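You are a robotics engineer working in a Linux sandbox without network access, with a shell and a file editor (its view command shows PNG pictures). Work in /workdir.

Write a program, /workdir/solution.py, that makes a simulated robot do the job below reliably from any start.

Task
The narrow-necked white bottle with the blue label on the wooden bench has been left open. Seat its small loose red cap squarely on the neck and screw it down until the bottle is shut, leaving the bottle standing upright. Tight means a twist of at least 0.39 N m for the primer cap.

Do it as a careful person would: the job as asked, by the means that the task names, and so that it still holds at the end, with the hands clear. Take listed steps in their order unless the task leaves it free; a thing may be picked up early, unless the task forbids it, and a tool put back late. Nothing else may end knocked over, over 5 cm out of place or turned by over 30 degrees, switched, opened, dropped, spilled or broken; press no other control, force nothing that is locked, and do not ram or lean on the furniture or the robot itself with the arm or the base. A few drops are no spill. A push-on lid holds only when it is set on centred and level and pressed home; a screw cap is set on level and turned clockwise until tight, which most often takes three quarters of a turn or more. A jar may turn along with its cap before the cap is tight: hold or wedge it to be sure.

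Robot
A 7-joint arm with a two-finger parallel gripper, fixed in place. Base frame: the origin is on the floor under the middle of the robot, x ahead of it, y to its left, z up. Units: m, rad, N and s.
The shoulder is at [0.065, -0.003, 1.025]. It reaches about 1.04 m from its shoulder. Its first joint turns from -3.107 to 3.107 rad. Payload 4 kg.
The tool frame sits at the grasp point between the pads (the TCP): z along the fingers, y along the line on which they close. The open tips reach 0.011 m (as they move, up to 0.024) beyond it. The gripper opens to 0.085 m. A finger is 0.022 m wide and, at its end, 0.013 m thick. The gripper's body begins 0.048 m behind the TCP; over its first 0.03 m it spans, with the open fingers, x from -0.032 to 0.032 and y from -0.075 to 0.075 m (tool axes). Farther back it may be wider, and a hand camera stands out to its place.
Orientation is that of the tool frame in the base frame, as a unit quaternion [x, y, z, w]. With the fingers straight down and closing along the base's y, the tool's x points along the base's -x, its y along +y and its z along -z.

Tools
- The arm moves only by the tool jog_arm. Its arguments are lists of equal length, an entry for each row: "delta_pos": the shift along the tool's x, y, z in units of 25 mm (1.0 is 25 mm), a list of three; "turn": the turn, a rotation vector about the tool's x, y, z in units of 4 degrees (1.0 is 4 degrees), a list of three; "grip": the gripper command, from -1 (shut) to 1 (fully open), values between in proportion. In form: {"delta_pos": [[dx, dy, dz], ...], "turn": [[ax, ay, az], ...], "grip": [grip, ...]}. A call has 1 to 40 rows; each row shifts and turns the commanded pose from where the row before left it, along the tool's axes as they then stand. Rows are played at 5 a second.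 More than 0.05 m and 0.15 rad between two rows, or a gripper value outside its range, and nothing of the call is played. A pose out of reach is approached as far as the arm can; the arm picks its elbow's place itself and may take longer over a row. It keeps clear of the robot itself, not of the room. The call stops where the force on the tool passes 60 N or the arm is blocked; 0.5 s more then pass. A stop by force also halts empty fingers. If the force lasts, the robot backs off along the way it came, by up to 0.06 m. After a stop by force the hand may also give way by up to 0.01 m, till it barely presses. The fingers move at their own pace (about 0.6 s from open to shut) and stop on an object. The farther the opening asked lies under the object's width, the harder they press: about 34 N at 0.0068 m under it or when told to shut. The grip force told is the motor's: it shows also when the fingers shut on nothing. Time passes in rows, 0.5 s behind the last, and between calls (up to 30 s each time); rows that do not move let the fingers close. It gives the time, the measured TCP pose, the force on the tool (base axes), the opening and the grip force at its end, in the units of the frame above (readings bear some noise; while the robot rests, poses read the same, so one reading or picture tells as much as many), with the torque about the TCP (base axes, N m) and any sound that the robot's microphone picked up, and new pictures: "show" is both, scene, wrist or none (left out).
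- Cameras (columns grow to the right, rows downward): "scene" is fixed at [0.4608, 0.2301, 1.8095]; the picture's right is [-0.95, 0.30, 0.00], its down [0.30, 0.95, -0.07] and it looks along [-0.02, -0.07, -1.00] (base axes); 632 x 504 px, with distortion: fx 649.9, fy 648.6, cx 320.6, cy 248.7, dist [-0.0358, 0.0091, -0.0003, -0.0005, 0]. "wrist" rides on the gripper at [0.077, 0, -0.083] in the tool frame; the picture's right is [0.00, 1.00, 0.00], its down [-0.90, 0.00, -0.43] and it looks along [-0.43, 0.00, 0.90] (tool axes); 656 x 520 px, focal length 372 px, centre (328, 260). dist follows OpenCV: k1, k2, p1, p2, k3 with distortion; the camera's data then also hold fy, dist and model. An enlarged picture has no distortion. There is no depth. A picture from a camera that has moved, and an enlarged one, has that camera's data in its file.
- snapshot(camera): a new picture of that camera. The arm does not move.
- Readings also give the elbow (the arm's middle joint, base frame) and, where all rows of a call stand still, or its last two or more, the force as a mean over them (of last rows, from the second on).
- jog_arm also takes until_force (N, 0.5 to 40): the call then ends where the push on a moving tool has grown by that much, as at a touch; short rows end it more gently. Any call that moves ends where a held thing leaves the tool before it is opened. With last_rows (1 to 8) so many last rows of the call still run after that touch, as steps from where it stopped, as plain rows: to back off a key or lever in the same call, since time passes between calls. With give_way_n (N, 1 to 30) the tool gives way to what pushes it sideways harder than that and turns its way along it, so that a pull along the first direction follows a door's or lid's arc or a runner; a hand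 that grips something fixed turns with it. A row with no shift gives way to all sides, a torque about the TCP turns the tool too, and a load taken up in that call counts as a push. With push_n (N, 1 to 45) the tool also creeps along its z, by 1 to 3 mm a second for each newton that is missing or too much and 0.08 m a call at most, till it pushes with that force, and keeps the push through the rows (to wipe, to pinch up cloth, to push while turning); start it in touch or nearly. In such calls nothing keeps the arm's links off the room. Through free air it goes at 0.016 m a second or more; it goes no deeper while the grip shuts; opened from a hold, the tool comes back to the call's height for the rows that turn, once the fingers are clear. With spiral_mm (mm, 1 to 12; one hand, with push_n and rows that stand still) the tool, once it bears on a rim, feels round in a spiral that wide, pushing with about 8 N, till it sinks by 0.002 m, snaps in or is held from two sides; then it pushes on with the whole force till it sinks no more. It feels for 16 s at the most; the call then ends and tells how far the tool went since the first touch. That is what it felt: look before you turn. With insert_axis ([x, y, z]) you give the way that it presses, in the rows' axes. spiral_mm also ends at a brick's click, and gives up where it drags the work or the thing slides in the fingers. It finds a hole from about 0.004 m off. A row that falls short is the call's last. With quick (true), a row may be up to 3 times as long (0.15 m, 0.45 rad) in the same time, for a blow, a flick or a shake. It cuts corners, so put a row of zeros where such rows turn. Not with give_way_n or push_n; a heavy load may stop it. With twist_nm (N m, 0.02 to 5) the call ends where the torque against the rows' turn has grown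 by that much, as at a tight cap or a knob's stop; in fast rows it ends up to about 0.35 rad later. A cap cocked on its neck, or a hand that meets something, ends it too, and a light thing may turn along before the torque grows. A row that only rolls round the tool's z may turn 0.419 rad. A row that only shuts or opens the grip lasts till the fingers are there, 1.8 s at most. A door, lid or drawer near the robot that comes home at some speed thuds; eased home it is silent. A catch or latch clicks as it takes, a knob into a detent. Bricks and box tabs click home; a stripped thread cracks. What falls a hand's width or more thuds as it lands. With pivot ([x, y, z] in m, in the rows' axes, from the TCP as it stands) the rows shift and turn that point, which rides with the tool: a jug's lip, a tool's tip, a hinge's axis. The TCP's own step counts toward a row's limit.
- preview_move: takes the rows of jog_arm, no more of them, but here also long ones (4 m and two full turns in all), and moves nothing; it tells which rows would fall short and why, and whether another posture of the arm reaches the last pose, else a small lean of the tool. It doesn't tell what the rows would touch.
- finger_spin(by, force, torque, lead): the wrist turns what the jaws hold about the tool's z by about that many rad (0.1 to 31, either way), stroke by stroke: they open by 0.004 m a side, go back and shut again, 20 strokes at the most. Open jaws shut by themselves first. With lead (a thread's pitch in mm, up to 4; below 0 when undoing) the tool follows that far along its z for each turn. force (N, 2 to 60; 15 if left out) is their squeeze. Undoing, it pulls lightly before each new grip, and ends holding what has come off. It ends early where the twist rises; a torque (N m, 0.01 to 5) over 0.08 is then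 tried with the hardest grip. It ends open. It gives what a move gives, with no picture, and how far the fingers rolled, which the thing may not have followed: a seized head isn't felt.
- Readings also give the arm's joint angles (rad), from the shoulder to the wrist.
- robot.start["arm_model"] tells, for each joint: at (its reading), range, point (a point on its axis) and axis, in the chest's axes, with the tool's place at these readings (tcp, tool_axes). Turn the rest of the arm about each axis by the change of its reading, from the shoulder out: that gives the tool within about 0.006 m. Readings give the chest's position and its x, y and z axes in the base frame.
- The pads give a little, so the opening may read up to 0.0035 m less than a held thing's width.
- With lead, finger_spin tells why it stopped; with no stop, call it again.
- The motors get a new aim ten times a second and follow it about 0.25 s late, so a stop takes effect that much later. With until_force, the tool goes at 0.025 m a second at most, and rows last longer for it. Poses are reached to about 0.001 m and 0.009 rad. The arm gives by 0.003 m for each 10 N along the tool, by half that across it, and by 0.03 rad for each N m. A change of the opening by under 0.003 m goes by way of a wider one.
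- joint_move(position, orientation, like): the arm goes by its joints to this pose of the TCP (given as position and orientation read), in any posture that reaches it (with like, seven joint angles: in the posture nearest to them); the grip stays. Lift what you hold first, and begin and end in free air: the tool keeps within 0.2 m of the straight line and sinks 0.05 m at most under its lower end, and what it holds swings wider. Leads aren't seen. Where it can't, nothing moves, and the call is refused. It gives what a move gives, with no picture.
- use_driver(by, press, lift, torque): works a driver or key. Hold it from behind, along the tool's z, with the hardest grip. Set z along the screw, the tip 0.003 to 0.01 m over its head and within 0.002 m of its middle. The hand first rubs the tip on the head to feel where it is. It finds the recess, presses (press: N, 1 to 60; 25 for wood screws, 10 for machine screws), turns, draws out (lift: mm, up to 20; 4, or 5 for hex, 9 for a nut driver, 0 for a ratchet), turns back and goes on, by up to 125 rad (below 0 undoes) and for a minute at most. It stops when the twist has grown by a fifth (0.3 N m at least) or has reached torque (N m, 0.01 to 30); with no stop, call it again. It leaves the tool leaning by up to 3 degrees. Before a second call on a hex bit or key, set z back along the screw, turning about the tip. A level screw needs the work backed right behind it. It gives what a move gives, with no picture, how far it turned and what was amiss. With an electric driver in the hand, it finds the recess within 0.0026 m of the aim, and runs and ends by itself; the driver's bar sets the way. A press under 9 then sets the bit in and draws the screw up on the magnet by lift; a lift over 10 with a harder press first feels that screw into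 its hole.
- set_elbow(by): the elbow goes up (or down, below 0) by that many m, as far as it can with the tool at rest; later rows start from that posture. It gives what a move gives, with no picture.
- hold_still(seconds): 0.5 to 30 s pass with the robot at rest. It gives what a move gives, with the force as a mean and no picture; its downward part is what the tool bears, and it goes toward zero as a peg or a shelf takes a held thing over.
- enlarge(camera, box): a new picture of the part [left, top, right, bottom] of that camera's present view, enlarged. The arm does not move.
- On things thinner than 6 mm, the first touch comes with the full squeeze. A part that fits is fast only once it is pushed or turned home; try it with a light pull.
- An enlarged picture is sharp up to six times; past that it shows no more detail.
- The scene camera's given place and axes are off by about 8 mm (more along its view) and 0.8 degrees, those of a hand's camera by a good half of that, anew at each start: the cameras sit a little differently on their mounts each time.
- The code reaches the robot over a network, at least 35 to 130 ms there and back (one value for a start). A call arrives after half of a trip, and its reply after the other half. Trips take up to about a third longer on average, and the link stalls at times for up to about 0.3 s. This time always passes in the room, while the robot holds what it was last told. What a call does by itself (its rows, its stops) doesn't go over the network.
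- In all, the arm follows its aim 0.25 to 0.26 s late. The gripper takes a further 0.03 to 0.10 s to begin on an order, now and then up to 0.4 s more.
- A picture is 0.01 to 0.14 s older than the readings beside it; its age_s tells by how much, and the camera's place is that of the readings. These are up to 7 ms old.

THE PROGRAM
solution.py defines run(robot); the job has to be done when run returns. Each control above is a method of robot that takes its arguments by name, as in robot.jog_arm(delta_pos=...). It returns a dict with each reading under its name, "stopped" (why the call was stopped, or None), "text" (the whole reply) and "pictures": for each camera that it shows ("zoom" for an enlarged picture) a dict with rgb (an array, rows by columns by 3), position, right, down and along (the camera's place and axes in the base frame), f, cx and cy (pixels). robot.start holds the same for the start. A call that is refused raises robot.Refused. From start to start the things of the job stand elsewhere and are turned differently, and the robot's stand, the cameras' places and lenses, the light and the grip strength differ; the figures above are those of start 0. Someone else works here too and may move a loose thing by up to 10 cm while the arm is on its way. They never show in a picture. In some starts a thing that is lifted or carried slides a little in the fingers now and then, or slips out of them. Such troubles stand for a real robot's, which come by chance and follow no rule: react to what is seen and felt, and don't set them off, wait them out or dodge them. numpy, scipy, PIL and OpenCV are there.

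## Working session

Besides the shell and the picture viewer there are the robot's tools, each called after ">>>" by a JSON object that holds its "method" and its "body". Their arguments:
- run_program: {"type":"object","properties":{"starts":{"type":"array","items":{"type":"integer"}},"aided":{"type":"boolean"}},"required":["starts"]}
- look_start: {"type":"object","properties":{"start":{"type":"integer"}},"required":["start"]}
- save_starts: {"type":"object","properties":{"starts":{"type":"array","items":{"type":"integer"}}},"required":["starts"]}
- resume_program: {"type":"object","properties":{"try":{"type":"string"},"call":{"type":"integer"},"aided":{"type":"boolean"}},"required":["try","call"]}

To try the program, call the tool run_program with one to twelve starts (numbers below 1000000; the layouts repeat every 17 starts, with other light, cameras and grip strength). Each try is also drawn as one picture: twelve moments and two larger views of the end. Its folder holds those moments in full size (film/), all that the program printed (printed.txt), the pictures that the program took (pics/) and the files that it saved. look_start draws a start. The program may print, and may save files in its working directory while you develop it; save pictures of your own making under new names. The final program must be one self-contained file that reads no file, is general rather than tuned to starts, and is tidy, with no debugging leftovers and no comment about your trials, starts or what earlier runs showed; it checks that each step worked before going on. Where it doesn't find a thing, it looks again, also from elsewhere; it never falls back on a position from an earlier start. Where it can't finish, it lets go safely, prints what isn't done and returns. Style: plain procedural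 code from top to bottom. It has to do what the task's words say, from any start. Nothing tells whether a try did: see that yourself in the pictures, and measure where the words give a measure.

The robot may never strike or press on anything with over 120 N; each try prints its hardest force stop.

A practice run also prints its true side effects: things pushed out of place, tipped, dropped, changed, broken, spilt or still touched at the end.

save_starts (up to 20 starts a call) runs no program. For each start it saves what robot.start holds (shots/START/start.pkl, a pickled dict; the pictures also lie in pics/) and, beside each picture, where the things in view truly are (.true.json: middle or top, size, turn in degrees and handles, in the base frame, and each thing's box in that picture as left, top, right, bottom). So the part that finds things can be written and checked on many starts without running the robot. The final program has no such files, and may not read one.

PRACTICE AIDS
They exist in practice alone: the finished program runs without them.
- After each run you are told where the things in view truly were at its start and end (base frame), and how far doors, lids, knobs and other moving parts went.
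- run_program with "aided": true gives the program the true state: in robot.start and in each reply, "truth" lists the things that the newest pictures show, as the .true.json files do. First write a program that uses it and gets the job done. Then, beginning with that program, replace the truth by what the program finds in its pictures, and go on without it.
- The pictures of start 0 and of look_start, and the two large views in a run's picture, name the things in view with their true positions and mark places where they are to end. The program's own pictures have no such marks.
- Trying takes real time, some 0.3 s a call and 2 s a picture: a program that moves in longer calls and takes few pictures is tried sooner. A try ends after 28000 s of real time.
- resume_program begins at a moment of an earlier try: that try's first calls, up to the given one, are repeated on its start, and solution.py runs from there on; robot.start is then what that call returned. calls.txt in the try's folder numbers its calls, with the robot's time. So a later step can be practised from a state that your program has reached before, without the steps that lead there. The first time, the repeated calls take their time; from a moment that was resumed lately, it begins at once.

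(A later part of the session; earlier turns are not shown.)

```bash
cd /workdir; ls; ls src dev runs | head -80; cat build.sh; cat dev/wrap.py; cat src/a_head.py src/b_pictures.py
```

```text
__pycache__
build.sh
dev
pics
runs
shots
solution.py
src
start0
dev:
a.png
b.png
base.py
edit.py
lib0.py
lib1.py
m_scene_0.png
m_scene_1.png
m_scene_2.png
m_wrist_0.png
m_wrist_1.png
m_wrist_2.png
mont.py
montage.py
t2.py
t3.py
t4.py
t_vis.py
v1.py
wrap.py
x_trim.py

runs:
002_start4
003_start4
004_start4
005_start4
006_start4
007_start4
008_start4
009_start4
010_start4
011_start4
012_start0
012_start1
012_start16
012_start2
012_start3
012_start5
012_start6
012_start7

src:
a_head.py
b_pictures.py
c_motion.py
d_looking.py
e_job.py
#!/bin/bash
# build.sh dev|final
cd /workdir
if [ "$1" = final ]; then cat src/[a-e]_*.py | grep -v 'print("DEV' > solution.py; else cat src/[a-e]_*.py dev/wrap.py $2 > solution.py; fi
python3 -m py_compile solution.py && wc -l solution.py


# ================= DEV LOGGING =================
import pickle as _pk, sys as _sys, traceback as _tb
_run = run
_LOG = []
def _truth(r):
    T = {t["name"]: t for t in (r.get("truth") or [])}
    out = [(n[7:], T[n]["centre"], T[n]["yaw"], T[n]["tilt"]) for n in ("primer bottle", "primer cap") if n in T]
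    return f" TRUE {out}" if out else ""
class _Spy:
    def __init__(self, robot):
        self._r = robot; self.start = robot.start; self.Refused = robot.Refused; self.n = 0
    def __getattr__(self, name):
        def call(**kw):
            r = getattr(self._r, name)(**kw); self.n += 1
            st = [f.name for f in _tb.extract_stack()[:-1] if f.name in globals() and f.name not in ("run", "play")]
            where = ">".join(st[-3:])
            opts = {k: v for k, v in kw.items() if k not in ("delta_pos", "turn", "grip", "camera", "box")}
            if "position" in r and name != "snapshot":
                F = Rotation.from_quat(r["orientation"])
                print(f"{self.n} {where} {opts or ''} t={r['time']} p={r['position']} yaw={np.degrees(yaw_of(F)):.1f} lean={np.degrees(F.apply(UP)[:2]).round(1)} F={r.get('mean force', r['ft_force'])} T={r['wrist_torque']} w={r['width']} g={r['grasp_force']} J={np.round(r['joint angles'],2).tolist()}")
                std = ("time", "position", "orientation", "ft_force", "wrist_torque", "width", "grasp_force", "joint angles", "elbow", "chest", "joints allow", "mean force")
                extra = [l for l in r["text"].split("\n") if not l.startswith(std)]
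                if extra: print("    !!", " | ".join(extra)[:400], "STOPPED=", r["stopped"])
            else:
                print(f"{self.n} {where} {name}{_truth(r)}")
            return r
        return call
_cal = calibrate
def calibrate(job):
    ok = _cal(job)
    print("DEV calibrated", ok, job["mouth"].round(4), (job["mount"][:3] * 1000).round(1), np.degrees(job["mount"][3:]).round(2))
    return ok
_fm = fit_mount
def fit_mount(views, mouth):
    out = _fm(views, mouth)
    rad = [np.linalg.norm(onto_level(p, out[0], rim, out[1][2]) - out[1], axis=1).mean() for p, rim in views]
    print("DEV mount", len(views), [len(v[1]) for v in views], out[1].round(4), "misfit", round(out[2] * 1000, 3), "radii", (np.array(rad) * 1000).round(2))
    return out
_sm = see_mouth
def see_mouth(job, reach):
    out = _sm(job, reach)
    print("DEV mouth", None if out is None else job["mouth"].round(4))
    return out
def run(robot):
    print("start", _truth(robot.start))
    _run(_Spy(robot))
"""Screw the loose red cap onto the open white bottle.

The hand camera finds the bottle and is calibrated on its mouth. The cap is picked
up, set on the neck and run down. The fingertips then press on the cap, so that the
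bench holds the bottle, and give it the final, measured twist.
"""
import cv2
import numpy as np
from scipy.optimize import least_squares
from scipy.spatial.transform import Rotation

# Sizes in m. The bench height is only a first guess; it is measured on the bottle.
BENCH_GUESS = 0.85
BOTTLE_HEIGHT = 0.168
BOTTLE_RADIUS = 0.030
MOUTH_RADIUS = 0.0117      # inside of the neck
COLLAR_DROP = 0.017        # the red collar lies this far under the mouth
CAP_RADIUS = 0.016
CAP_HEIGHT = 0.016
CAP_ROUNDING = 0.002       # of the top's edge
SEAT_DEPTH = 0.009         # the neck goes this far into the cap before the thread takes

HAND_LENGTH = 0.3095       # from the wrist's joint to the TCP
EASY_REACH = 0.700         # from the shoulder to the wrist's joint
FULL_REACH = 0.733
FULL_OPENING = 0.085
LOOKOUT_HEIGHT = 0.34      # of the TCP over the bench, for searching
CLEAR_OPENING = 0.055      # passes the cap on both sides
TIP_REACH = 0.0235         # of the nearly shut fingers beyond the TCP
GRIP_DEPTH = 0.017         # the held cap's middle lies this far beyond the TCP
HAND_BOXES = np.array([    # lowest and highest corner, in the tool's axes
    [[-0.012, -0.045, -0.035], [0.012, 0.045, 0.024]],      # fingers
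    [[-0.020, -0.077, -0.100], [0.020, 0.077, -0.035]],     # knuckles
    [[-0.040, -0.030, -0.300], [0.040, 0.030, -0.048]],     # body
    [[-0.056, -0.018, -0.130], [0.100, 0.018, -0.080]],     # camera and connector
    [[0.000, -0.045, -0.170], [0.085, 0.045, -0.135]]])     # module on the wrist

# Angle of the last joint, the mouth's place in the tool's axes, and the hand's tilt about them.
CALIBRATION_VIEWS = (
    (2.4, (0.0, 0.0, 0.10), (0.0, 0.0, 0.0)),
    (2.0, (0.0, 0.0, 0.05), (0.3, 0.0, 0.0)),
    (0.9, (0.045, 0.0, 0.06), (0.0, 0.0, 0.0)),
    (-0.2, (0.0, 0.0, 0.05), (0.0, -0.35, 0.0)),
    (-0.9, (0.02, -0.02, 0.07), (-0.3, 0.0, 0.0)),
    (-1.6, (0.0, 0.0, 0.045), (0.0, 0.1, 0.0)))

# Forces in N and twists in N m. The cap is tight from 0.39 N m on.
RUNNING_PUSH = 18
SNUG_TWIST = 0.11
FINAL_PUSH = 55
FINAL_TWIST = 0.44

UP = np.array([0.0, 0.0, 1.0])


# ---------------------------------------------------------------- pictures

def camera_pose(picture, mount):
    """Place and axes (rows: right, down, along) of a picture, with the mount's error taken out."""
    axes = np.array([picture["right"], picture["down"], picture["along"]], float)
    place = np.array(picture["position"], float) + mount[:3] @ axes
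    return place, Rotation.from_rotvec(mount[3:]).as_matrix() @ axes


def project(picture, mount, points):
    """Pixel (column, row) of points in the base frame."""
    place, axes = camera_pose(picture, mount)
    seen = (np.asarray(points) - place) @ axes.T
    flat = seen[..., :2] / np.maximum(seen[..., 2:], 1e-3)
    focal = [picture["f"], picture.get("fy", picture["f"])]
    return flat * focal + [picture["cx"] - 0.5, picture["cy"] - 0.5]


def onto_level(picture, mount, pixels, height):
    """Points at this height that are seen at these pixels."""
    place, axes = camera_pose(picture, mount)
    flat = (pixels - [picture["cx"] - 0.5, picture["cy"] - 0.5]) / [picture["f"], picture.get("fy", picture["f"])]
    rays = flat @ axes[:2] + axes[2]
    return place + rays * (height - place[2]) / rays[:, 2:]


def sample(image, pixels):
    """The image's values at a 2-D array of pixels; zero outside it."""
    pixels = np.clip(pixels, -10, 10000).astype(np.float32)
    return cv2.remap(image, pixels[..., 0], pixels[..., 1], cv2.INTER_LINEAR)


def level_grid(centre, half, step):
    """Points of a level square around centre."""
    line = np.arange(-half, half + step / 2, step)
    x, y = np.meshgrid(line, line, indexing="ij")
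    return np.stack([x, y, np.zeros_like(x)], -1) + centre


def spokes(count):
    """Level unit vectors all the way round."""
    angle = np.arange(count) * 2 * np.pi / count
    return np.stack([np.cos(angle), np.sin(angle), np.zeros(count)], -1)


def smooth_colours(picture):
    return np.moveaxis(cv2.GaussianBlur(picture["rgb"].astype(np.float32), (0, 0), 0.7), 2, 0)


def redness(picture):
    """About 0.6 on red plastic and under 0.2 on wood and stains, in light and in shade."""
    red, green, blue = smooth_colours(picture)
    return np.maximum((red - green - np.abs(green - blue)) / (red + 20), 0)


def whiteness(picture):
    red, green, blue = smooth_colours(picture)
    return ((np.abs(red - blue) < 0.33 * red) & (green > 45)).astype(np.float32)


def ring_mean(image, step, inner, outer):
    """Mean of a plan view over a ring around each of its points."""
    radius = np.linalg.norm(level_grid(np.zeros(3), step * np.ceil(outer / step), step), axis=-1)
    kernel = ((radius >= inner) & (radius <= outer)).astype(np.float32)
    return cv2.filter2D(image, -1, kernel / kernel.sum(), borderType=cv2.BORDER_CONSTANT)


def spot_mouth(picture, mount, bench):
    """Rough place of the bottle's mouth, from the red collar on its white shoulder, or None."""
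    step = 0.0012
    place, axes = camera_pose(picture, mount)
    centre = place + 0.25 * axes[2]
    centre[2] = bench + BOTTLE_HEIGHT - COLLAR_DROP
    grid = level_grid(centre, 0.45, step)
    pixels = project(picture, mount, grid)
    red, white = sample(redness(picture), pixels), sample(whiteness(picture), pixels)
    score = (ring_mean(red, step, 0.0125, 0.0165) - ring_mean(red, step, 0, 0.011)
             - ring_mean(red, step, 0.019, 0.024))
    score[ring_mean(white, step, 0.018, 0.024) < 0.4] = 0
    best = np.unravel_index(np.argmax(score), score.shape)
    return grid[best] + COLLAR_DROP * UP if score[best] > 0.09 else None


def spot_caps(picture, mount, height):
    """Rough middles of the compact red things of the cap's size at this height."""
    step = 0.0012
    place, axes = camera_pose(picture, mount)
    centre = place + 0.3 * axes[2]
    centre[2] = height
    grid = level_grid(centre, 0.5, step)
    mask = (sample(redness(picture), project(picture, mount, grid)) > 0.3).astype(np.uint8)
    mask = cv2.morphologyEx(mask, cv2.MORPH_OPEN, np.ones((3, 3), np.uint8))
    found = []
    for outline in cv2.findContours(mask, cv2.RETR_EXTERNAL, cv2.CHAIN_APPROX_NONE)[0]:
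        area = cv2.contourArea(outline)
        if not 0.0004 < area * step ** 2 < 0.002:
            continue
        (column, row), sides, _ = cv2.minAreaRect(outline)
        if area > 0.85 * cv2.contourArea(cv2.convexHull(outline)) and max(sides) < 2.4 * min(sides):
            found.append(grid[int(round(row)), int(round(column))])
    return found


def fit_mouth(picture, mount, guess, reach):
    """Middle of the mouth, at the height of guess and within reach of it, from the inner edge
    of its rim. Gives the middle and the edge's pixels, or None."""
    grey = cv2.GaussianBlur(picture["rgb"][..., 1].astype(np.float32), (0, 0), 1.2)
    grey = np.log(grey + 15)
    clear = (redness(picture) < 0.25).astype(np.float32)
    rays = spokes(72)

    centres = level_grid(guess, reach, 0.0004).reshape(-1, 1, 3)
    rim = sample(grey, project(picture, mount, centres + (MOUTH_RADIUS + 0.0005) * rays[::2]))
    hole = sample(grey, project(picture, mount, centres + (MOUTH_RADIUS - 0.0012) * rays[::2]))
    centre = centres[np.argmax(np.clip(rim - hole, -0.2, 0.3).mean(1)), 0]

    radius = MOUTH_RADIUS
    for window in (0.0012, 0.0005):
        radii = radius + np.linspace(-window, window, 61)
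        pixels = project(picture, mount, centre + radii[:, None] * rays[:, None])
        slope = np.gradient(sample(np.exp(grey), pixels), radii, axis=1)
        strong = (slope.max(1) > 25 / 0.001) & (sample(clear, pixels).min(1) > 0.5)
        if strong.sum() < 30:
            return None
        edge = (centre + radii[slope.argmax(1), None] * rays)[strong]
        fit = least_squares(lambda p: np.linalg.norm(edge[:, :2] - p[:2], axis=1) - p[2],
                            [centre[0], centre[1], radius], loss="cauchy", f_scale=0.0001, x_scale=0.001)
        centre, radius = np.array([fit.x[0], fit.x[1], guess[2]]), fit.x[2]
    on_circle = np.abs(fit.fun) < 0.00015
    if on_circle.sum() < 32 or abs(radius / MOUTH_RADIUS - 1) > 0.15:
        return None
    return centre, project(picture, mount, edge[on_circle])


def fit_mount(views, mouth):
    """The mount's error and the mouth that fit the rim's pixels in all views, and the worst misfit (m)."""
    def misfits(p):
        return [np.linalg.norm(onto_level(picture, p[:6], rim, p[8]) - p[6:9], axis=1) - p[9]
                for picture, rim in views]

    def weighted(p):
        likely = (p - start) / spread
        return np.concatenate([m / 0.0001 / np.sqrt(len(m) / 4) for m in misfits(p)] + [likely])

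    start = np.concatenate([np.zeros(6), mouth, [MOUTH_RADIUS]])
    spread = np.array([0.005] * 3 + [0.01] * 3 + [0.05] * 3 + [0.0005])
    p = least_squares(weighted, start, x_scale=spread).x
    return p[:6], p[6:9], max(np.sqrt(np.mean(m ** 2)) for m in misfits(p))


def cap_points(centre, axis):
    """Points on the cap's edges; axis points to its closed top."""
    across = np.cross(axis, np.eye(3)[np.argmin(np.abs(axis))])
    across /= np.linalg.norm(across)
    rays = spokes(90) @ np.array([across, np.cross(axis, across), axis])
    rings = [(CAP_RADIUS, -CAP_HEIGHT / 2)]
    for angle in np.linspace(0, np.pi / 2, 5):
        rings.append((CAP_RADIUS - CAP_ROUNDING * (1 - np.cos(angle)),
                      CAP_HEIGHT / 2 - CAP_ROUNDING * (1 - np.sin(angle))))
    return np.concatenate([centre + radius * rays + height * axis for radius, height in rings])


def cap_outline(picture, mount, guess):
    """Outline pixels of the red patch nearest to guess, or None if there is no whole one."""
    mask = (redness(picture) > 0.25).astype(np.uint8)
    size = int(picture["f"] / 100) | 1
    mask = cv2.morphologyEx(mask, cv2.MORPH_OPEN, cv2.getStructuringElement(cv2.MORPH_ELLIPSE, (size, size)))
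    pixel = project(picture, mount, guess)
    radius = picture["f"] * CAP_RADIUS / np.linalg.norm(guess - picture["position"])
    outlines = [o for o in cv2.findContours(mask, cv2.RETR_EXTERNAL, cv2.CHAIN_APPROX_NONE)[0]
                if cv2.contourArea(o) > 1.3 * radius ** 2]
    if not outlines:
        return None
    outline = min(outlines, key=lambda o: np.linalg.norm(o[:, 0].mean(0) - pixel))[:, 0]
    height, width = mask.shape
    if outline.min() == 0 or outline[:, 0].max() == width - 1 or outline[:, 1].max() == height - 1:
        return None
    return outline.astype(float)


def outline_misfit(picture, mount, outline, centre, axis, directions=spokes(36)[:, :2]):
    """How far (m) the cap's silhouette in this pose reaches past the outline, in each direction."""
    model = project(picture, mount, cap_points(centre, axis))
    scale = np.linalg.norm(centre - picture["position"]) / picture["f"]
    return ((model @ directions.T).max(0) - (outline @ directions.T).max(0) - 0.5) * scale


def fit_loose_cap(picture, mount, outline, bench):
    """Middle, axis and misfit (m) of a cap that stands or lies on the bench with this outline."""
    def pose(p):
        if len(p) == 2:
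            return np.array([p[0], p[1], bench + CAP_HEIGHT / 2]), UP
        return np.array([p[0], p[1], bench + CAP_RADIUS]), np.array([np.cos(p[2]), np.sin(p[2]), 0])

    x, y, _ = onto_level(picture, mount, outline, bench + CAP_HEIGHT / 2).mean(0)
    starts = [[x, y]] + [[x, y, heading] for heading in np.arange(4) * np.pi / 4]
    fits = [least_squares(lambda p: 1000 * outline_misfit(picture, mount, outline, *pose(p)), start,
                          x_scale=[0.001, 0.001, 0.1][:len(start)], max_nfev=15) for start in starts]
    best = min(fits, key=lambda fit: fit.cost)
    return (*pose(best.x), np.sqrt(np.mean(best.fun ** 2)) / 1000)
```

```bash
cd /workdir; cat src/c_motion.py src/d_looking.py
```

```text
# ---------------------------------------------------------------- motion

def wrapped(angle):
    return (angle + np.pi) % (2 * np.pi) - np.pi


def facing_down(yaw):
    """Fingers straight down; the hand camera is on the side opposite to the direction yaw."""
    return Rotation.from_euler("z", yaw) * Rotation.from_euler("y", np.pi)


def yaw_of(facing):
    axes = facing.as_matrix()
    return np.arctan2(-axes[1, 0] - axes[0, 1], axes[1, 1] - axes[0, 0])


def lean_of(facing):
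    """Rotation vector, about the base's axes, by which the hand leans from straight down."""
    return (facing * facing_down(yaw_of(facing)).inv()).as_rotvec()


def stretch(job, point, facing):
    """How far the arm has to stretch for this pose."""
    return np.linalg.norm(point - facing.apply([0, 0, HAND_LENGTH]) - job["shoulder"])


def within_reach(job, target, facing, ahead=np.zeros(3)):
    """A pose with target at ahead in the tool's axes: facing, leaned outward as far as the arm needs."""
    outward = bearing(job, target)
    for lean in np.radians(np.arange(45)):
        leaned = Rotation.from_rotvec(lean * np.array([np.sin(outward), -np.cos(outward), 0])) * facing
        point = target - leaned.apply(ahead)
        if stretch(job, point, leaned) < EASY_REACH:
            break
    return point, leaned


def bearing(job, point):
    """Direction of point from the shoulder."""
    return np.arctan2(point[1] - job["shoulder"][1], point[0] - job["shoulder"][0])


def yaw_for(job, point, wrist):
    """The yaw at which the last joint would read about wrist with the hand at point."""
    swing = wrapped(bearing(job, point) - bearing(job, job["at"]))
    return yaw_of(job["facing"]) + swing + wrist - job["wrist"]


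def note(job, reading):
    """Keep what the robot has just told."""
    job["reading"] = reading
    job["at"] = np.array(reading["position"], float)
    job["facing"] = Rotation.from_quat(reading["orientation"])
    job["wrist"] = reading["joint angles"][6]
    job["force"] = np.array(reading.get("mean force", reading["ft_force"]), float)
    job["torque"] = np.array(reading["wrist_torque"], float)


def play(job, shifts, turns, rest=0, **options):
    """Play rows given in m and rad about the tool's axes, then rest. False if they were stopped."""
    shifts = (np.concatenate([np.reshape(shifts, (-1, 3)), np.zeros((rest, 3))]) / 0.025).tolist()
    turns = (np.concatenate([np.reshape(turns, (-1, 3)), np.zeros((rest, 3))]) / np.radians(4)).tolist()
    grip = 2 * job["opening"] / FULL_OPENING - 1
    while shifts:
        count = min(len(shifts), 40)
        note(job, job["robot"].jog_arm(delta_pos=shifts[:count], turn=turns[:count], grip=[grip] * count, **options))
        if job["reading"]["stopped"]:
            return False
        shifts, turns = shifts[count:], turns[count:]
    return True


def set_opening(job, opening):
    job["opening"] = opening
    play(job, [], [], rest=2)


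def move(job, point, facing=None, step=0.04, rest=3, **options):
    """Go straight to a pose, turning the way that the last joint allows. False if stopped."""
    facing = job["facing"] if facing is None else facing
    yaw, lean = yaw_of(job["facing"]), lean_of(job["facing"])
    spin, swing, way = wrapped(yaw_of(facing) - yaw), lean_of(facing) - lean, point - job["at"]
    if abs(spin) > 0.1:
        middle = yaw_for(job, point, 0)
        spin = middle + wrapped(yaw_of(facing) - middle) - yaw
    count = int(max(np.linalg.norm(way) / step, (abs(spin) + np.linalg.norm(swing)) / 0.14)) + 1
    parts = np.linspace(0, 1, count + 1)[:, None]
    poses = Rotation.from_rotvec(lean + parts * swing) * Rotation.from_rotvec(parts * spin * UP) * facing_down(yaw)
    return play(job, poses[:-1].inv().apply(way / count), (poses[:-1].inv() * poses[1:]).as_rotvec(), rest, **options)


def nudge(job, shift, turn=np.zeros(3), rest=3, **options):
    """One small step, given about the base's axes, from the pose last commanded."""
    back = job["facing"].inv()
    return play(job, back.apply(shift), back.apply(turn), rest, **options)


def settle(job, point, facing):
    """Correct the millimetre by which the arm misses a pose. Its joints stick, hence the falling gain."""
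    for gain in (1.0, 0.6, 0.5, 0.4, 0.4, 0.3):
        miss = point - job["at"]
        askew = (facing * job["facing"].inv()).as_rotvec()
        askew *= np.linalg.norm(askew) > 0.01
        if np.linalg.norm(miss[:2]) < 0.0004 and abs(miss[2]) < 0.001 and not askew.any():
            break
        if max(np.linalg.norm(miss) / 0.01, np.linalg.norm(askew) / 0.1) > 1:
            break
        nudge(job, gain * miss, gain * askew, rest=2)


def rise(job, height):
    """Go straight up to this height, if the hand is lower. False if stopped."""
    if job["at"][2] > height - 0.003:
        return True
    return move(job, *within_reach(job, np.append(job["at"][:2], height), job["facing"]), rest=1)


def travel(job, target, facing, ahead=np.zeros(3)):
    """Go, by way of free air, to a pose above the bottle's height; see within_reach. False if stopped."""
    point, facing = within_reach(job, target, facing, ahead)
    return rise(job, min(point[2], job["bench"] + BOTTLE_HEIGHT + 0.07)) and move(job, point, facing)


def twist(job, angle, step, **options):
    """Roll the hand clockwise, seen from above. False if stopped."""
    count = int(np.ceil(abs(angle) / step))
    return play(job, np.zeros((count, 3)), [[0, 0, angle / count]] * count, **options)


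def mean_torque(job, count=4):
    torques = []
    for _ in range(count):
        note(job, job["robot"].hold_still(seconds=0.5))
        torques.append(job["torque"])
    return np.mean(torques, axis=0)


def holding(job):
    """Whether the fingers are shut on something as wide as the cap."""
    return job["opening"] == 0 and job["reading"]["width"] > 0.7 * CAP_HEIGHT


# ---------------------------------------------------------------- looking

def snapshot(job):
    return job["robot"].snapshot(camera="wrist")["pictures"]["wrist"]


def close_up(job, point, reach):
    """An enlarged hand picture of all within reach of point, or None if that is out of view."""
    first = job["robot"].start["pictures"]["wrist"]
    turn = job["facing"] * Rotation.from_quat(job["robot"].start["orientation"]).inv()
    camera = dict(first, position=job["at"] + turn.apply(first["position"] - job["robot"].start["position"]))
    camera.update({axis: turn.apply(first[axis]) for axis in ("right", "down", "along")})
    size = np.array(first["rgb"].shape[1::-1])
    pixel = project(camera, job["mount"], point)
    if (pixel < 0).any() or (pixel > size).any():
        return None
    half = first["f"] * reach / ((point - camera["position"]) @ camera["along"])
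    half = size / size[1] * np.clip(half, size[1] / 12, size[1] / 2)
    pixel = np.clip(pixel, half, size - half)
    box = np.concatenate([pixel - half, pixel + half]).round().astype(int).tolist()
    return job["robot"].enlarge(camera="wrist", box=box)["pictures"]["zoom"]


def lookouts(job, near):
    """Poses from which to search, as (point, angle of the last joint): over near, then all around."""
    height = job["bench"] + LOOKOUT_HEIGHT
    side = np.copysign(1, job["wrist"])
    first = np.clip(job["wrist"], -2.4, 2.4)
    poses = [(np.append(near[:2], height), wrist) for wrist in (first, first - 2.6 * side)]
    for radius, offsets in ((0.42, (0, 30, 60, -30, -60)), (0.62, (-45, -15, 15, 45))):
        for angle in bearing(job, near) + np.radians(offsets):
            place = job["shoulder"][:2] + radius * np.array([np.cos(angle), np.sin(angle)])
            poses.append((np.append(place, height), 2.4 * side))
    return poses


def look_from(job, point, wrist):
    job["opening"] = FULL_OPENING
    travel(job, point, facing_down(yaw_for(job, point, wrist)))
    return snapshot(job)


def see_mouth(job, reach):
    """Look for the mouth where it was, then in the whole view. Gives (picture, rim pixels) or None."""
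    guess = job["mouth"]
    for again in (False, True):
        if again:
            guess, reach = spot_mouth(snapshot(job), job["mount"], job["bench"]), max(reach, 0.008)
        picture = None if guess is None else close_up(job, guess, reach + 0.018)
        found = None if picture is None else fit_mouth(picture, job["mount"], guess, reach)
        if found is not None:
            job["mouth"] = found[0]
            return picture, found[1]
    return None


def calibrate(job):
    """Look at the mouth from all round, to learn its place and how the camera sits. False if that fails."""
    views = []
    side = np.copysign(1, job["wrist"])
    for wrist, ahead, tilt in CALIBRATION_VIEWS:
        facing = facing_down(yaw_for(job, job["mouth"], side * wrist)) * Rotation.from_rotvec(tilt)
        travel(job, job["mouth"], facing, ahead)
        expected = job["mouth"]
        view = see_mouth(job, 0.016)
        if view is None:
            if not views:
                return False
            continue
        if views and np.linalg.norm(job["mouth"] - expected) > 0.025:
            views = []
        views.append(view)
        mount, mouth, misfit = fit_mount(views, job["mouth"])
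        if misfit > 0.0004:
            return False
        job.update(mount=mount, mouth=mouth, bench=mouth[2] - BOTTLE_HEIGHT)
    return len(views) >= len(CALIBRATION_VIEWS) - 1


def search_mouth(job):
    """Find the mouth roughly: from here, else from the lookouts."""
    mouth = spot_mouth(snapshot(job), job["mount"], job["bench"])
    for point, wrist in lookouts(job, job["mouth"]):
        if mouth is not None:
            break
        mouth = spot_mouth(look_from(job, point, wrist), job["mount"], job["bench"])
    if mouth is None:
        raise RuntimeError("the open bottle is not to be seen")
    job["mouth"] = mouth


def find_bottle(job):
    for _ in range(4):
        search_mouth(job)
        if calibrate(job):
            return
        rise(job, job["bench"] + LOOKOUT_HEIGHT)
    raise RuntimeError("the bottle's mouth could not be measured")


def see_loose_cap(job, guess):
    """Middle and axis of the cap on the bench near guess, or None if it is not there."""
    picture = close_up(job, guess, 0.034)
    outline = None if picture is None else cap_outline(picture, job["mount"], guess)
    if outline is None:
        return None
    centre, axis, misfit = fit_loose_cap(picture, job["mount"], outline, job["bench"])
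    print("DEV loose cap", centre.round(4), axis.round(2), round(misfit * 1000, 2))
    return (centre, axis) if misfit < 0.0008 else None


def cap_in_view(job, picture, near):
    """Middle and axis of the cap if it is on the bench in this picture, else None."""
    spots = spot_caps(picture, job["mount"], job["bench"] + CAP_HEIGHT / 2)
    for spot in sorted(spots, key=lambda spot: np.linalg.norm(spot - near))[:3]:
        cap = see_loose_cap(job, spot)
        if cap is not None:
            return cap
    return None


def find_cap(job, near):
    for point, wrist in lookouts(job, near):
        cap = cap_in_view(job, look_from(job, point, wrist), near)
        if cap is not None:
            return cap
    raise RuntimeError("the cap is not to be seen on the bench")


def see_held_cap(job):
    """Middle and pitch of the cap in the tool's axes, or None. The pads mirror its red, so only
    the two arcs of its outline between them count."""
    def misfit(p):
        axis = job["facing"].apply([-np.sin(p[3]), 0, -np.cos(p[3])])
        return outline_misfit(picture, job["mount"], arcs, job["at"] + job["facing"].apply(p[:3]), axis, directions)

    gripped = np.array([0, 0, GRIP_DEPTH, 0])
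    spread = np.array([0.005, 0.002, 0.005, 0.3])
    guess = job["at"] + job["facing"].apply(gripped[:3])
    picture = close_up(job, guess, 0.03)
    outline = cap_outline(picture, job["mount"], guess)
    if outline is None:
        return None
    middle, edge = project(picture, job["mount"], [guess, guess + job["facing"].apply([0, 0.0127, 0])])[:, 0]
    arcs = outline[np.abs(outline[:, 0] - middle) < abs(edge - middle)]
    directions = spokes(72)[np.abs(spokes(72)[:, 1]) > 0.75, :2]
    p = least_squares(lambda p: np.concatenate([misfit(p) / 0.0002, (p - gripped) / spread]),
                      gripped, x_scale=spread).x
    print("DEV held", (p[:3] * 1000).round(2), np.degrees(p[3]).round(1), (job["at"] + job["facing"].apply(p[:3])).round(4), np.sqrt(np.mean(misfit(p) ** 2)).round(5))
    return (p[:3], p[3]) if np.sqrt(np.mean(misfit(p) ** 2)) < 0.00025 else None


def see_capped_neck(job, facing):
    """Middle of the cap on the neck, from the far edge of its top in two views, or None."""
    guess = job["mouth"] - 0.002 * UP
    views = []
    for aside in (0.045, 0.0):
        travel(job, job["mouth"], facing, [aside, 0, 0.06])
        picture = close_up(job, guess, 0.032)
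        outline = None if picture is None else cap_outline(picture, job["mount"], guess)
        if outline is None:
            return None
        views.append((picture, outline))
    far_side = spokes(36)[:19, :2]
    fit = least_squares(lambda p: np.concatenate([outline_misfit(picture, job["mount"], outline, p, UP, far_side)
                                                  for picture, outline in views]) * 1000, guess, x_scale=0.001)
    print("DEV capped", fit.x.round(4), "over mouth", ((fit.x - job["mouth"]) * 1000).round(2), np.sqrt(np.mean(fit.fun ** 2)).round(2))
    return fit.x if np.sqrt(np.mean(fit.fun ** 2)) < 0.5 and abs(fit.x[2] - guess[2]) < 0.012 else None
```

```bash
cd /workdir; cat src/e_job.py; cat dev/base.py dev/edit.py
```

```text
# ---------------------------------------------------------------- fetching the cap

def clearance(job, point, facing):
    """Gap between the bottle and the hand in this pose."""
    heights = np.linspace(0, BOTTLE_HEIGHT, 29)
    radii = np.where(heights < BOTTLE_HEIGHT - 0.02, BOTTLE_RADIUS, CAP_RADIUS)
    spine = facing.inv().apply(job["mouth"] - (BOTTLE_HEIGHT - heights)[:, None] * UP - point)
    outside = np.maximum(np.maximum(HAND_BOXES[:, :1] - spine, spine - HAND_BOXES[:, 1:]), 0)
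    return (np.linalg.norm(outside, axis=-1) - radii).min()


def grasp_facing(job, centre):
    """How to turn the hand at the cap: clear of the bottle, with the camera toward the robot."""
    def merit(yaw):
        gap = clearance(job, centre + GRIP_DEPTH * UP, facing_down(yaw))
        return min(gap, 0.025) + 0.003 * np.cos(yaw - bearing(job, centre))

    return facing_down(max((yaw_for(job, centre, wrist) for wrist in np.linspace(-2.6, 2.6, 53)), key=merit))


def pick_cap(job, centre, axis):
    """Take the cap from the bench, looking again on the way. False if it has to be searched anew."""
    for _ in range(3):
        facing = grasp_facing(job, centre)
        travel(job, np.append(centre[:2], job["mouth"][2] + 0.08), facing)
        picture = snapshot(job)
        mouth = spot_mouth(picture, job["mount"], job["bench"])
        bottle_moved = mouth is not None and np.linalg.norm(mouth - job["mouth"]) > 0.01
        if bottle_moved:
            job["mouth"] = mouth
        cap = cap_in_view(job, picture, centre)
        if cap is None:
            return False
        cap_moved = np.linalg.norm(cap[0] - centre) > 0.01
        centre, axis = cap
        if not (bottle_moved or cap_moved):
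            break
    else:
        return False

    job["opening"] = CLEAR_OPENING
    if not move(job, centre + (GRIP_DEPTH + 0.03) * UP, facing, until_force=4):
        return False
    cap = see_loose_cap(job, centre)
    if cap is None or np.linalg.norm(cap[0] - centre) > 0.008:
        return False
    centre = cap[0]
    job["cap_place"] = centre
    return grip_cap(job, centre, facing)


def grip_cap(job, centre, facing):
    """Lower the open fingers beside the cap and shut them. False if they did not get it."""
    point = centre + GRIP_DEPTH * UP
    if not move(job, point + 0.002 * UP, facing, step=0.004, until_force=5):
        return False
    settle(job, point, facing)
    set_opening(job, 0)
    if abs(job["reading"]["width"] - 2 * CAP_RADIUS) < 0.004:
        return True
    set_opening(job, CLEAR_OPENING)
    return False


# ---------------------------------------------------------------- seating it

def lower_onto_neck(job, point, facing):
    """Feel the cap down over the neck; at point its edge is level with the mouth. False if it won't go."""
    if not move(job, point + 0.008 * UP, facing, step=0.004, until_force=3):
        return False
    settle(job, point + 0.006 * UP, facing)
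    for _ in range(5):
        for _ in range(18):
            if not holding(job) or job["force"][2] > 1.5 or point[2] - job["at"][2] > SEAT_DEPTH + 0.004:
                break
            nudge(job, np.append(0.4 * (point - job["at"])[:2], -0.0013))
        depth = point[2] - job["at"][2]
        print("DEV lowered", round(depth * 1000, 1), job["force"], point.round(4))
        if not holding(job) or job["force"][2] <= 1.5 or depth < -0.003:
            return False
        if depth > SEAT_DEPTH - 0.004:
            return True
        # The cap bears on one side of the rim, and that is the way it has to go.
        torque = mean_torque(job)
        nudge(job, 0.005 * UP)
        side = np.cross(UP, torque - mean_torque(job))
        point = point + 0.0006 * side / max(np.linalg.norm(side), 0.02)
        settle(job, point + 0.003 * UP, facing)
    return False


def seating_pose(job, middle, pitch):
    """The pose that holds the cap level with its edge at the mouth, with the least roll of the wrist."""
    pitched = Rotation.from_rotvec([0, pitch, 0])
    edge = middle + pitched.apply([0, 0, CAP_HEIGHT / 2])
    level = pitched.inv() if abs(pitch) > 0.03 else Rotation.identity()
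    for wrist in sorted(np.append(np.linspace(-2.6, 2.6, 27), job["wrist"]), key=lambda w: abs(w - job["wrist"])):
        facing = facing_down(yaw_for(job, job["mouth"], wrist)) * level
        point = job["mouth"] - facing.apply(edge)
        if stretch(job, point, facing) < FULL_REACH:
            return point, facing
    raise RuntimeError("the bottle stands too far away")


def seat_cap(job):
    """Carry the held cap to the bottle and leave it on the neck. False if it was lost."""
    wrist = np.clip(job["wrist"], -2.6, 2.6)
    for _ in range(6):
        travel(job, job["mouth"], facing_down(yaw_for(job, job["mouth"], wrist)), [0.02, 0, 0.07])
        if not holding(job):
            return False
        expected = job["mouth"]
        if see_mouth(job, 0.006) is None:
            rise(job, job["bench"] + LOOKOUT_HEIGHT)
            search_mouth(job)
            continue
        if np.linalg.norm(job["mouth"] - expected) > 0.01:
            continue
        held = see_held_cap(job)
        if held is None:
            wrist -= np.copysign(0.6, wrist)
            continue
        if lower_onto_neck(job, *seating_pose(job, *held)):
            set_opening(job, CLEAR_OPENING)
            return True
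        if not holding(job):
            return False
    raise RuntimeError("the cap does not go onto the neck")


def put_cap_on(job):
    near = job["mouth"]
    for _ in range(8):
        near, axis = find_cap(job, near)
        if pick_cap(job, near, axis) and seat_cap(job):
            return
    raise RuntimeError("the cap could not be brought to the bottle")


# ---------------------------------------------------------------- screwing it down

def over_capped_neck(job, wrist):
    """Bring the open hand over the cap on the neck. Gives the cap's middle and the hand's facing."""
    for _ in range(3):
        facing = facing_down(yaw_for(job, job["mouth"], wrist))
        centre = see_capped_neck(job, facing)
        if centre is not None:
            job["mouth"] = np.append(centre[:2], job["mouth"][2])
            return centre, facing
        rise(job, job["bench"] + LOOKOUT_HEIGHT)
        spots = spot_caps(snapshot(job), job["mount"], job["mouth"][2])
        job["mouth"] = min(spots, key=lambda spot: np.linalg.norm(spot - job["mouth"]), default=job["mouth"])
    raise RuntimeError("the cap is not to be seen on the bottle")


def ease(job, deeper=0.0, **options):
    """Give way to the sideways force and stand the hand upright, so that it presses straight down."""
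    shift = np.append(0.00025 * job["force"][:2], -deeper)
    nudge(job, shift, 0.7 * np.cross(job["facing"].apply(UP), -UP), **options)


def run_down(job):
    """Turn the cap with the fingers until it is snug. A light push keeps the bottle from turning along."""
    for _ in range(4):
        centre, facing = over_capped_neck(job, 2.6)
        if not grip_cap(job, centre, facing):
            continue
        play(job, [], [], rest=6, push_n=RUNNING_PUSH)
        snug = False
        while not snug and job["wrist"] > -2.2:
            ease(job, push_n=RUNNING_PUSH)
            snug = not twist(job, 0.7, 0.12, push_n=RUNNING_PUSH, twist_nm=SNUG_TWIST)
        if not snug:
            play(job, [], [], rest=5, push_n=1)
        set_opening(job, CLEAR_OPENING)
        rise(job, job["mouth"][2] + 0.06)
        if snug:
            return
    raise RuntimeError("the cap turns without getting snug")


def tighten(job):
    """Press the fingertips on the cap's top, so that the bench holds the bottle, and twist it tight."""
    for _ in range(4):
        centre, facing = over_capped_neck(job, float(np.clip(job["wrist"], -1.5, 2.5)))
        set_opening(job, 0.008)
        point = centre + (CAP_HEIGHT / 2 + TIP_REACH + 0.004) * UP
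        move(job, point, facing, step=0.01)
        settle(job, point, facing)
        play(job, [], [], rest=8, push_n=15)
        for push in (30, 30, 45, 45, 45):
            ease(job, rest=5, push_n=push)
        for _ in range(8):
            missing = FINAL_PUSH - job["force"][2]
            if abs(missing) < 1 and np.linalg.norm(job["force"][:2]) < 1:
                break
            ease(job, deeper=0.00026 * missing)
        if twist(job, 0.26, 0.04, twist_nm=FINAL_TWIST):
            twist(job, 0.1, 0.04, twist_nm=0.05)
            tight = False
        else:
            tight = "torque" in job["reading"]["stopped"]
        rise(job, job["mouth"][2] + 0.06)
        set_opening(job, CLEAR_OPENING)
        if tight:
            return
    raise RuntimeError("the cap is on, but the twist that makes it tight was not reached")


def withdraw(job):
    """Put down what is held and take the hand clear."""
    if holding(job):
        travel(job, np.append(job["cap_place"][:2], job["mouth"][2] + 0.08), job["facing"])
        move(job, job["cap_place"] + (GRIP_DEPTH - 0.002) * UP, until_force=4)
        set_opening(job, CLEAR_OPENING)
    rise(job, job["bench"] + LOOKOUT_HEIGHT)


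def run(robot):
    job = {"robot": robot, "mount": np.zeros(6), "bench": BENCH_GUESS, "opening": FULL_OPENING}
    note(job, robot.start)
    job["shoulder"] = np.add(robot.start["chest position"], robot.start["arm_model"]["point"][1])
    job["mouth"] = job["at"]
    try:
        find_bottle(job)
        put_cap_on(job)
        run_down(job)
        tighten(job)
        over_capped_neck(job, job["wrist"])
        print("Done: the cap is on and tight.")
    except (RuntimeError, robot.Refused) as trouble:
        print(f"Not done: {trouble}.")
    withdraw(job)
import json, glob, pickle
exec("".join(open(f).read() for f in sorted(glob.glob('/workdir/src/[a-e]_*.py'))))
def load(f):
    p = json.load(open(f[:-4] + '.json')); p = {k: (np.array(v) if isinstance(v, list) else v) for k, v in p.items()}
    p['rgb'] = cv2.imread(f)[..., ::-1].copy(); return p
def grid(ims, cols, out):
    while len(ims) % cols: ims.append(np.zeros_like(ims[0]))
    cv2.imwrite(out, np.vstack([np.hstack(ims[i:i+cols]) for i in range(0, len(ims), cols)])[..., ::-1])
import re
def sub(path, name, new):
    s=open(path).read()
    m=re.search(r'^def '+name+r'\(.*?(?=^\n\n(?:def |# ---)|\Z)', s, re.S|re.M)
    assert m, name
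    s=s[:m.start()]+new.strip('\n')+'\n'+s[m.end():]
    open(path,'w').write(s)
def rep(path, a, b):
    s=open(path).read(); assert s.count(a)==1, (s.count(a), a); open(path,'w').write(s.replace(a,b))
A,B,C,D,E=['/workdir/src/'+n for n in ('a_head.py','b_pictures.py','c_motion.py','d_looking.py','e_job.py')]
```

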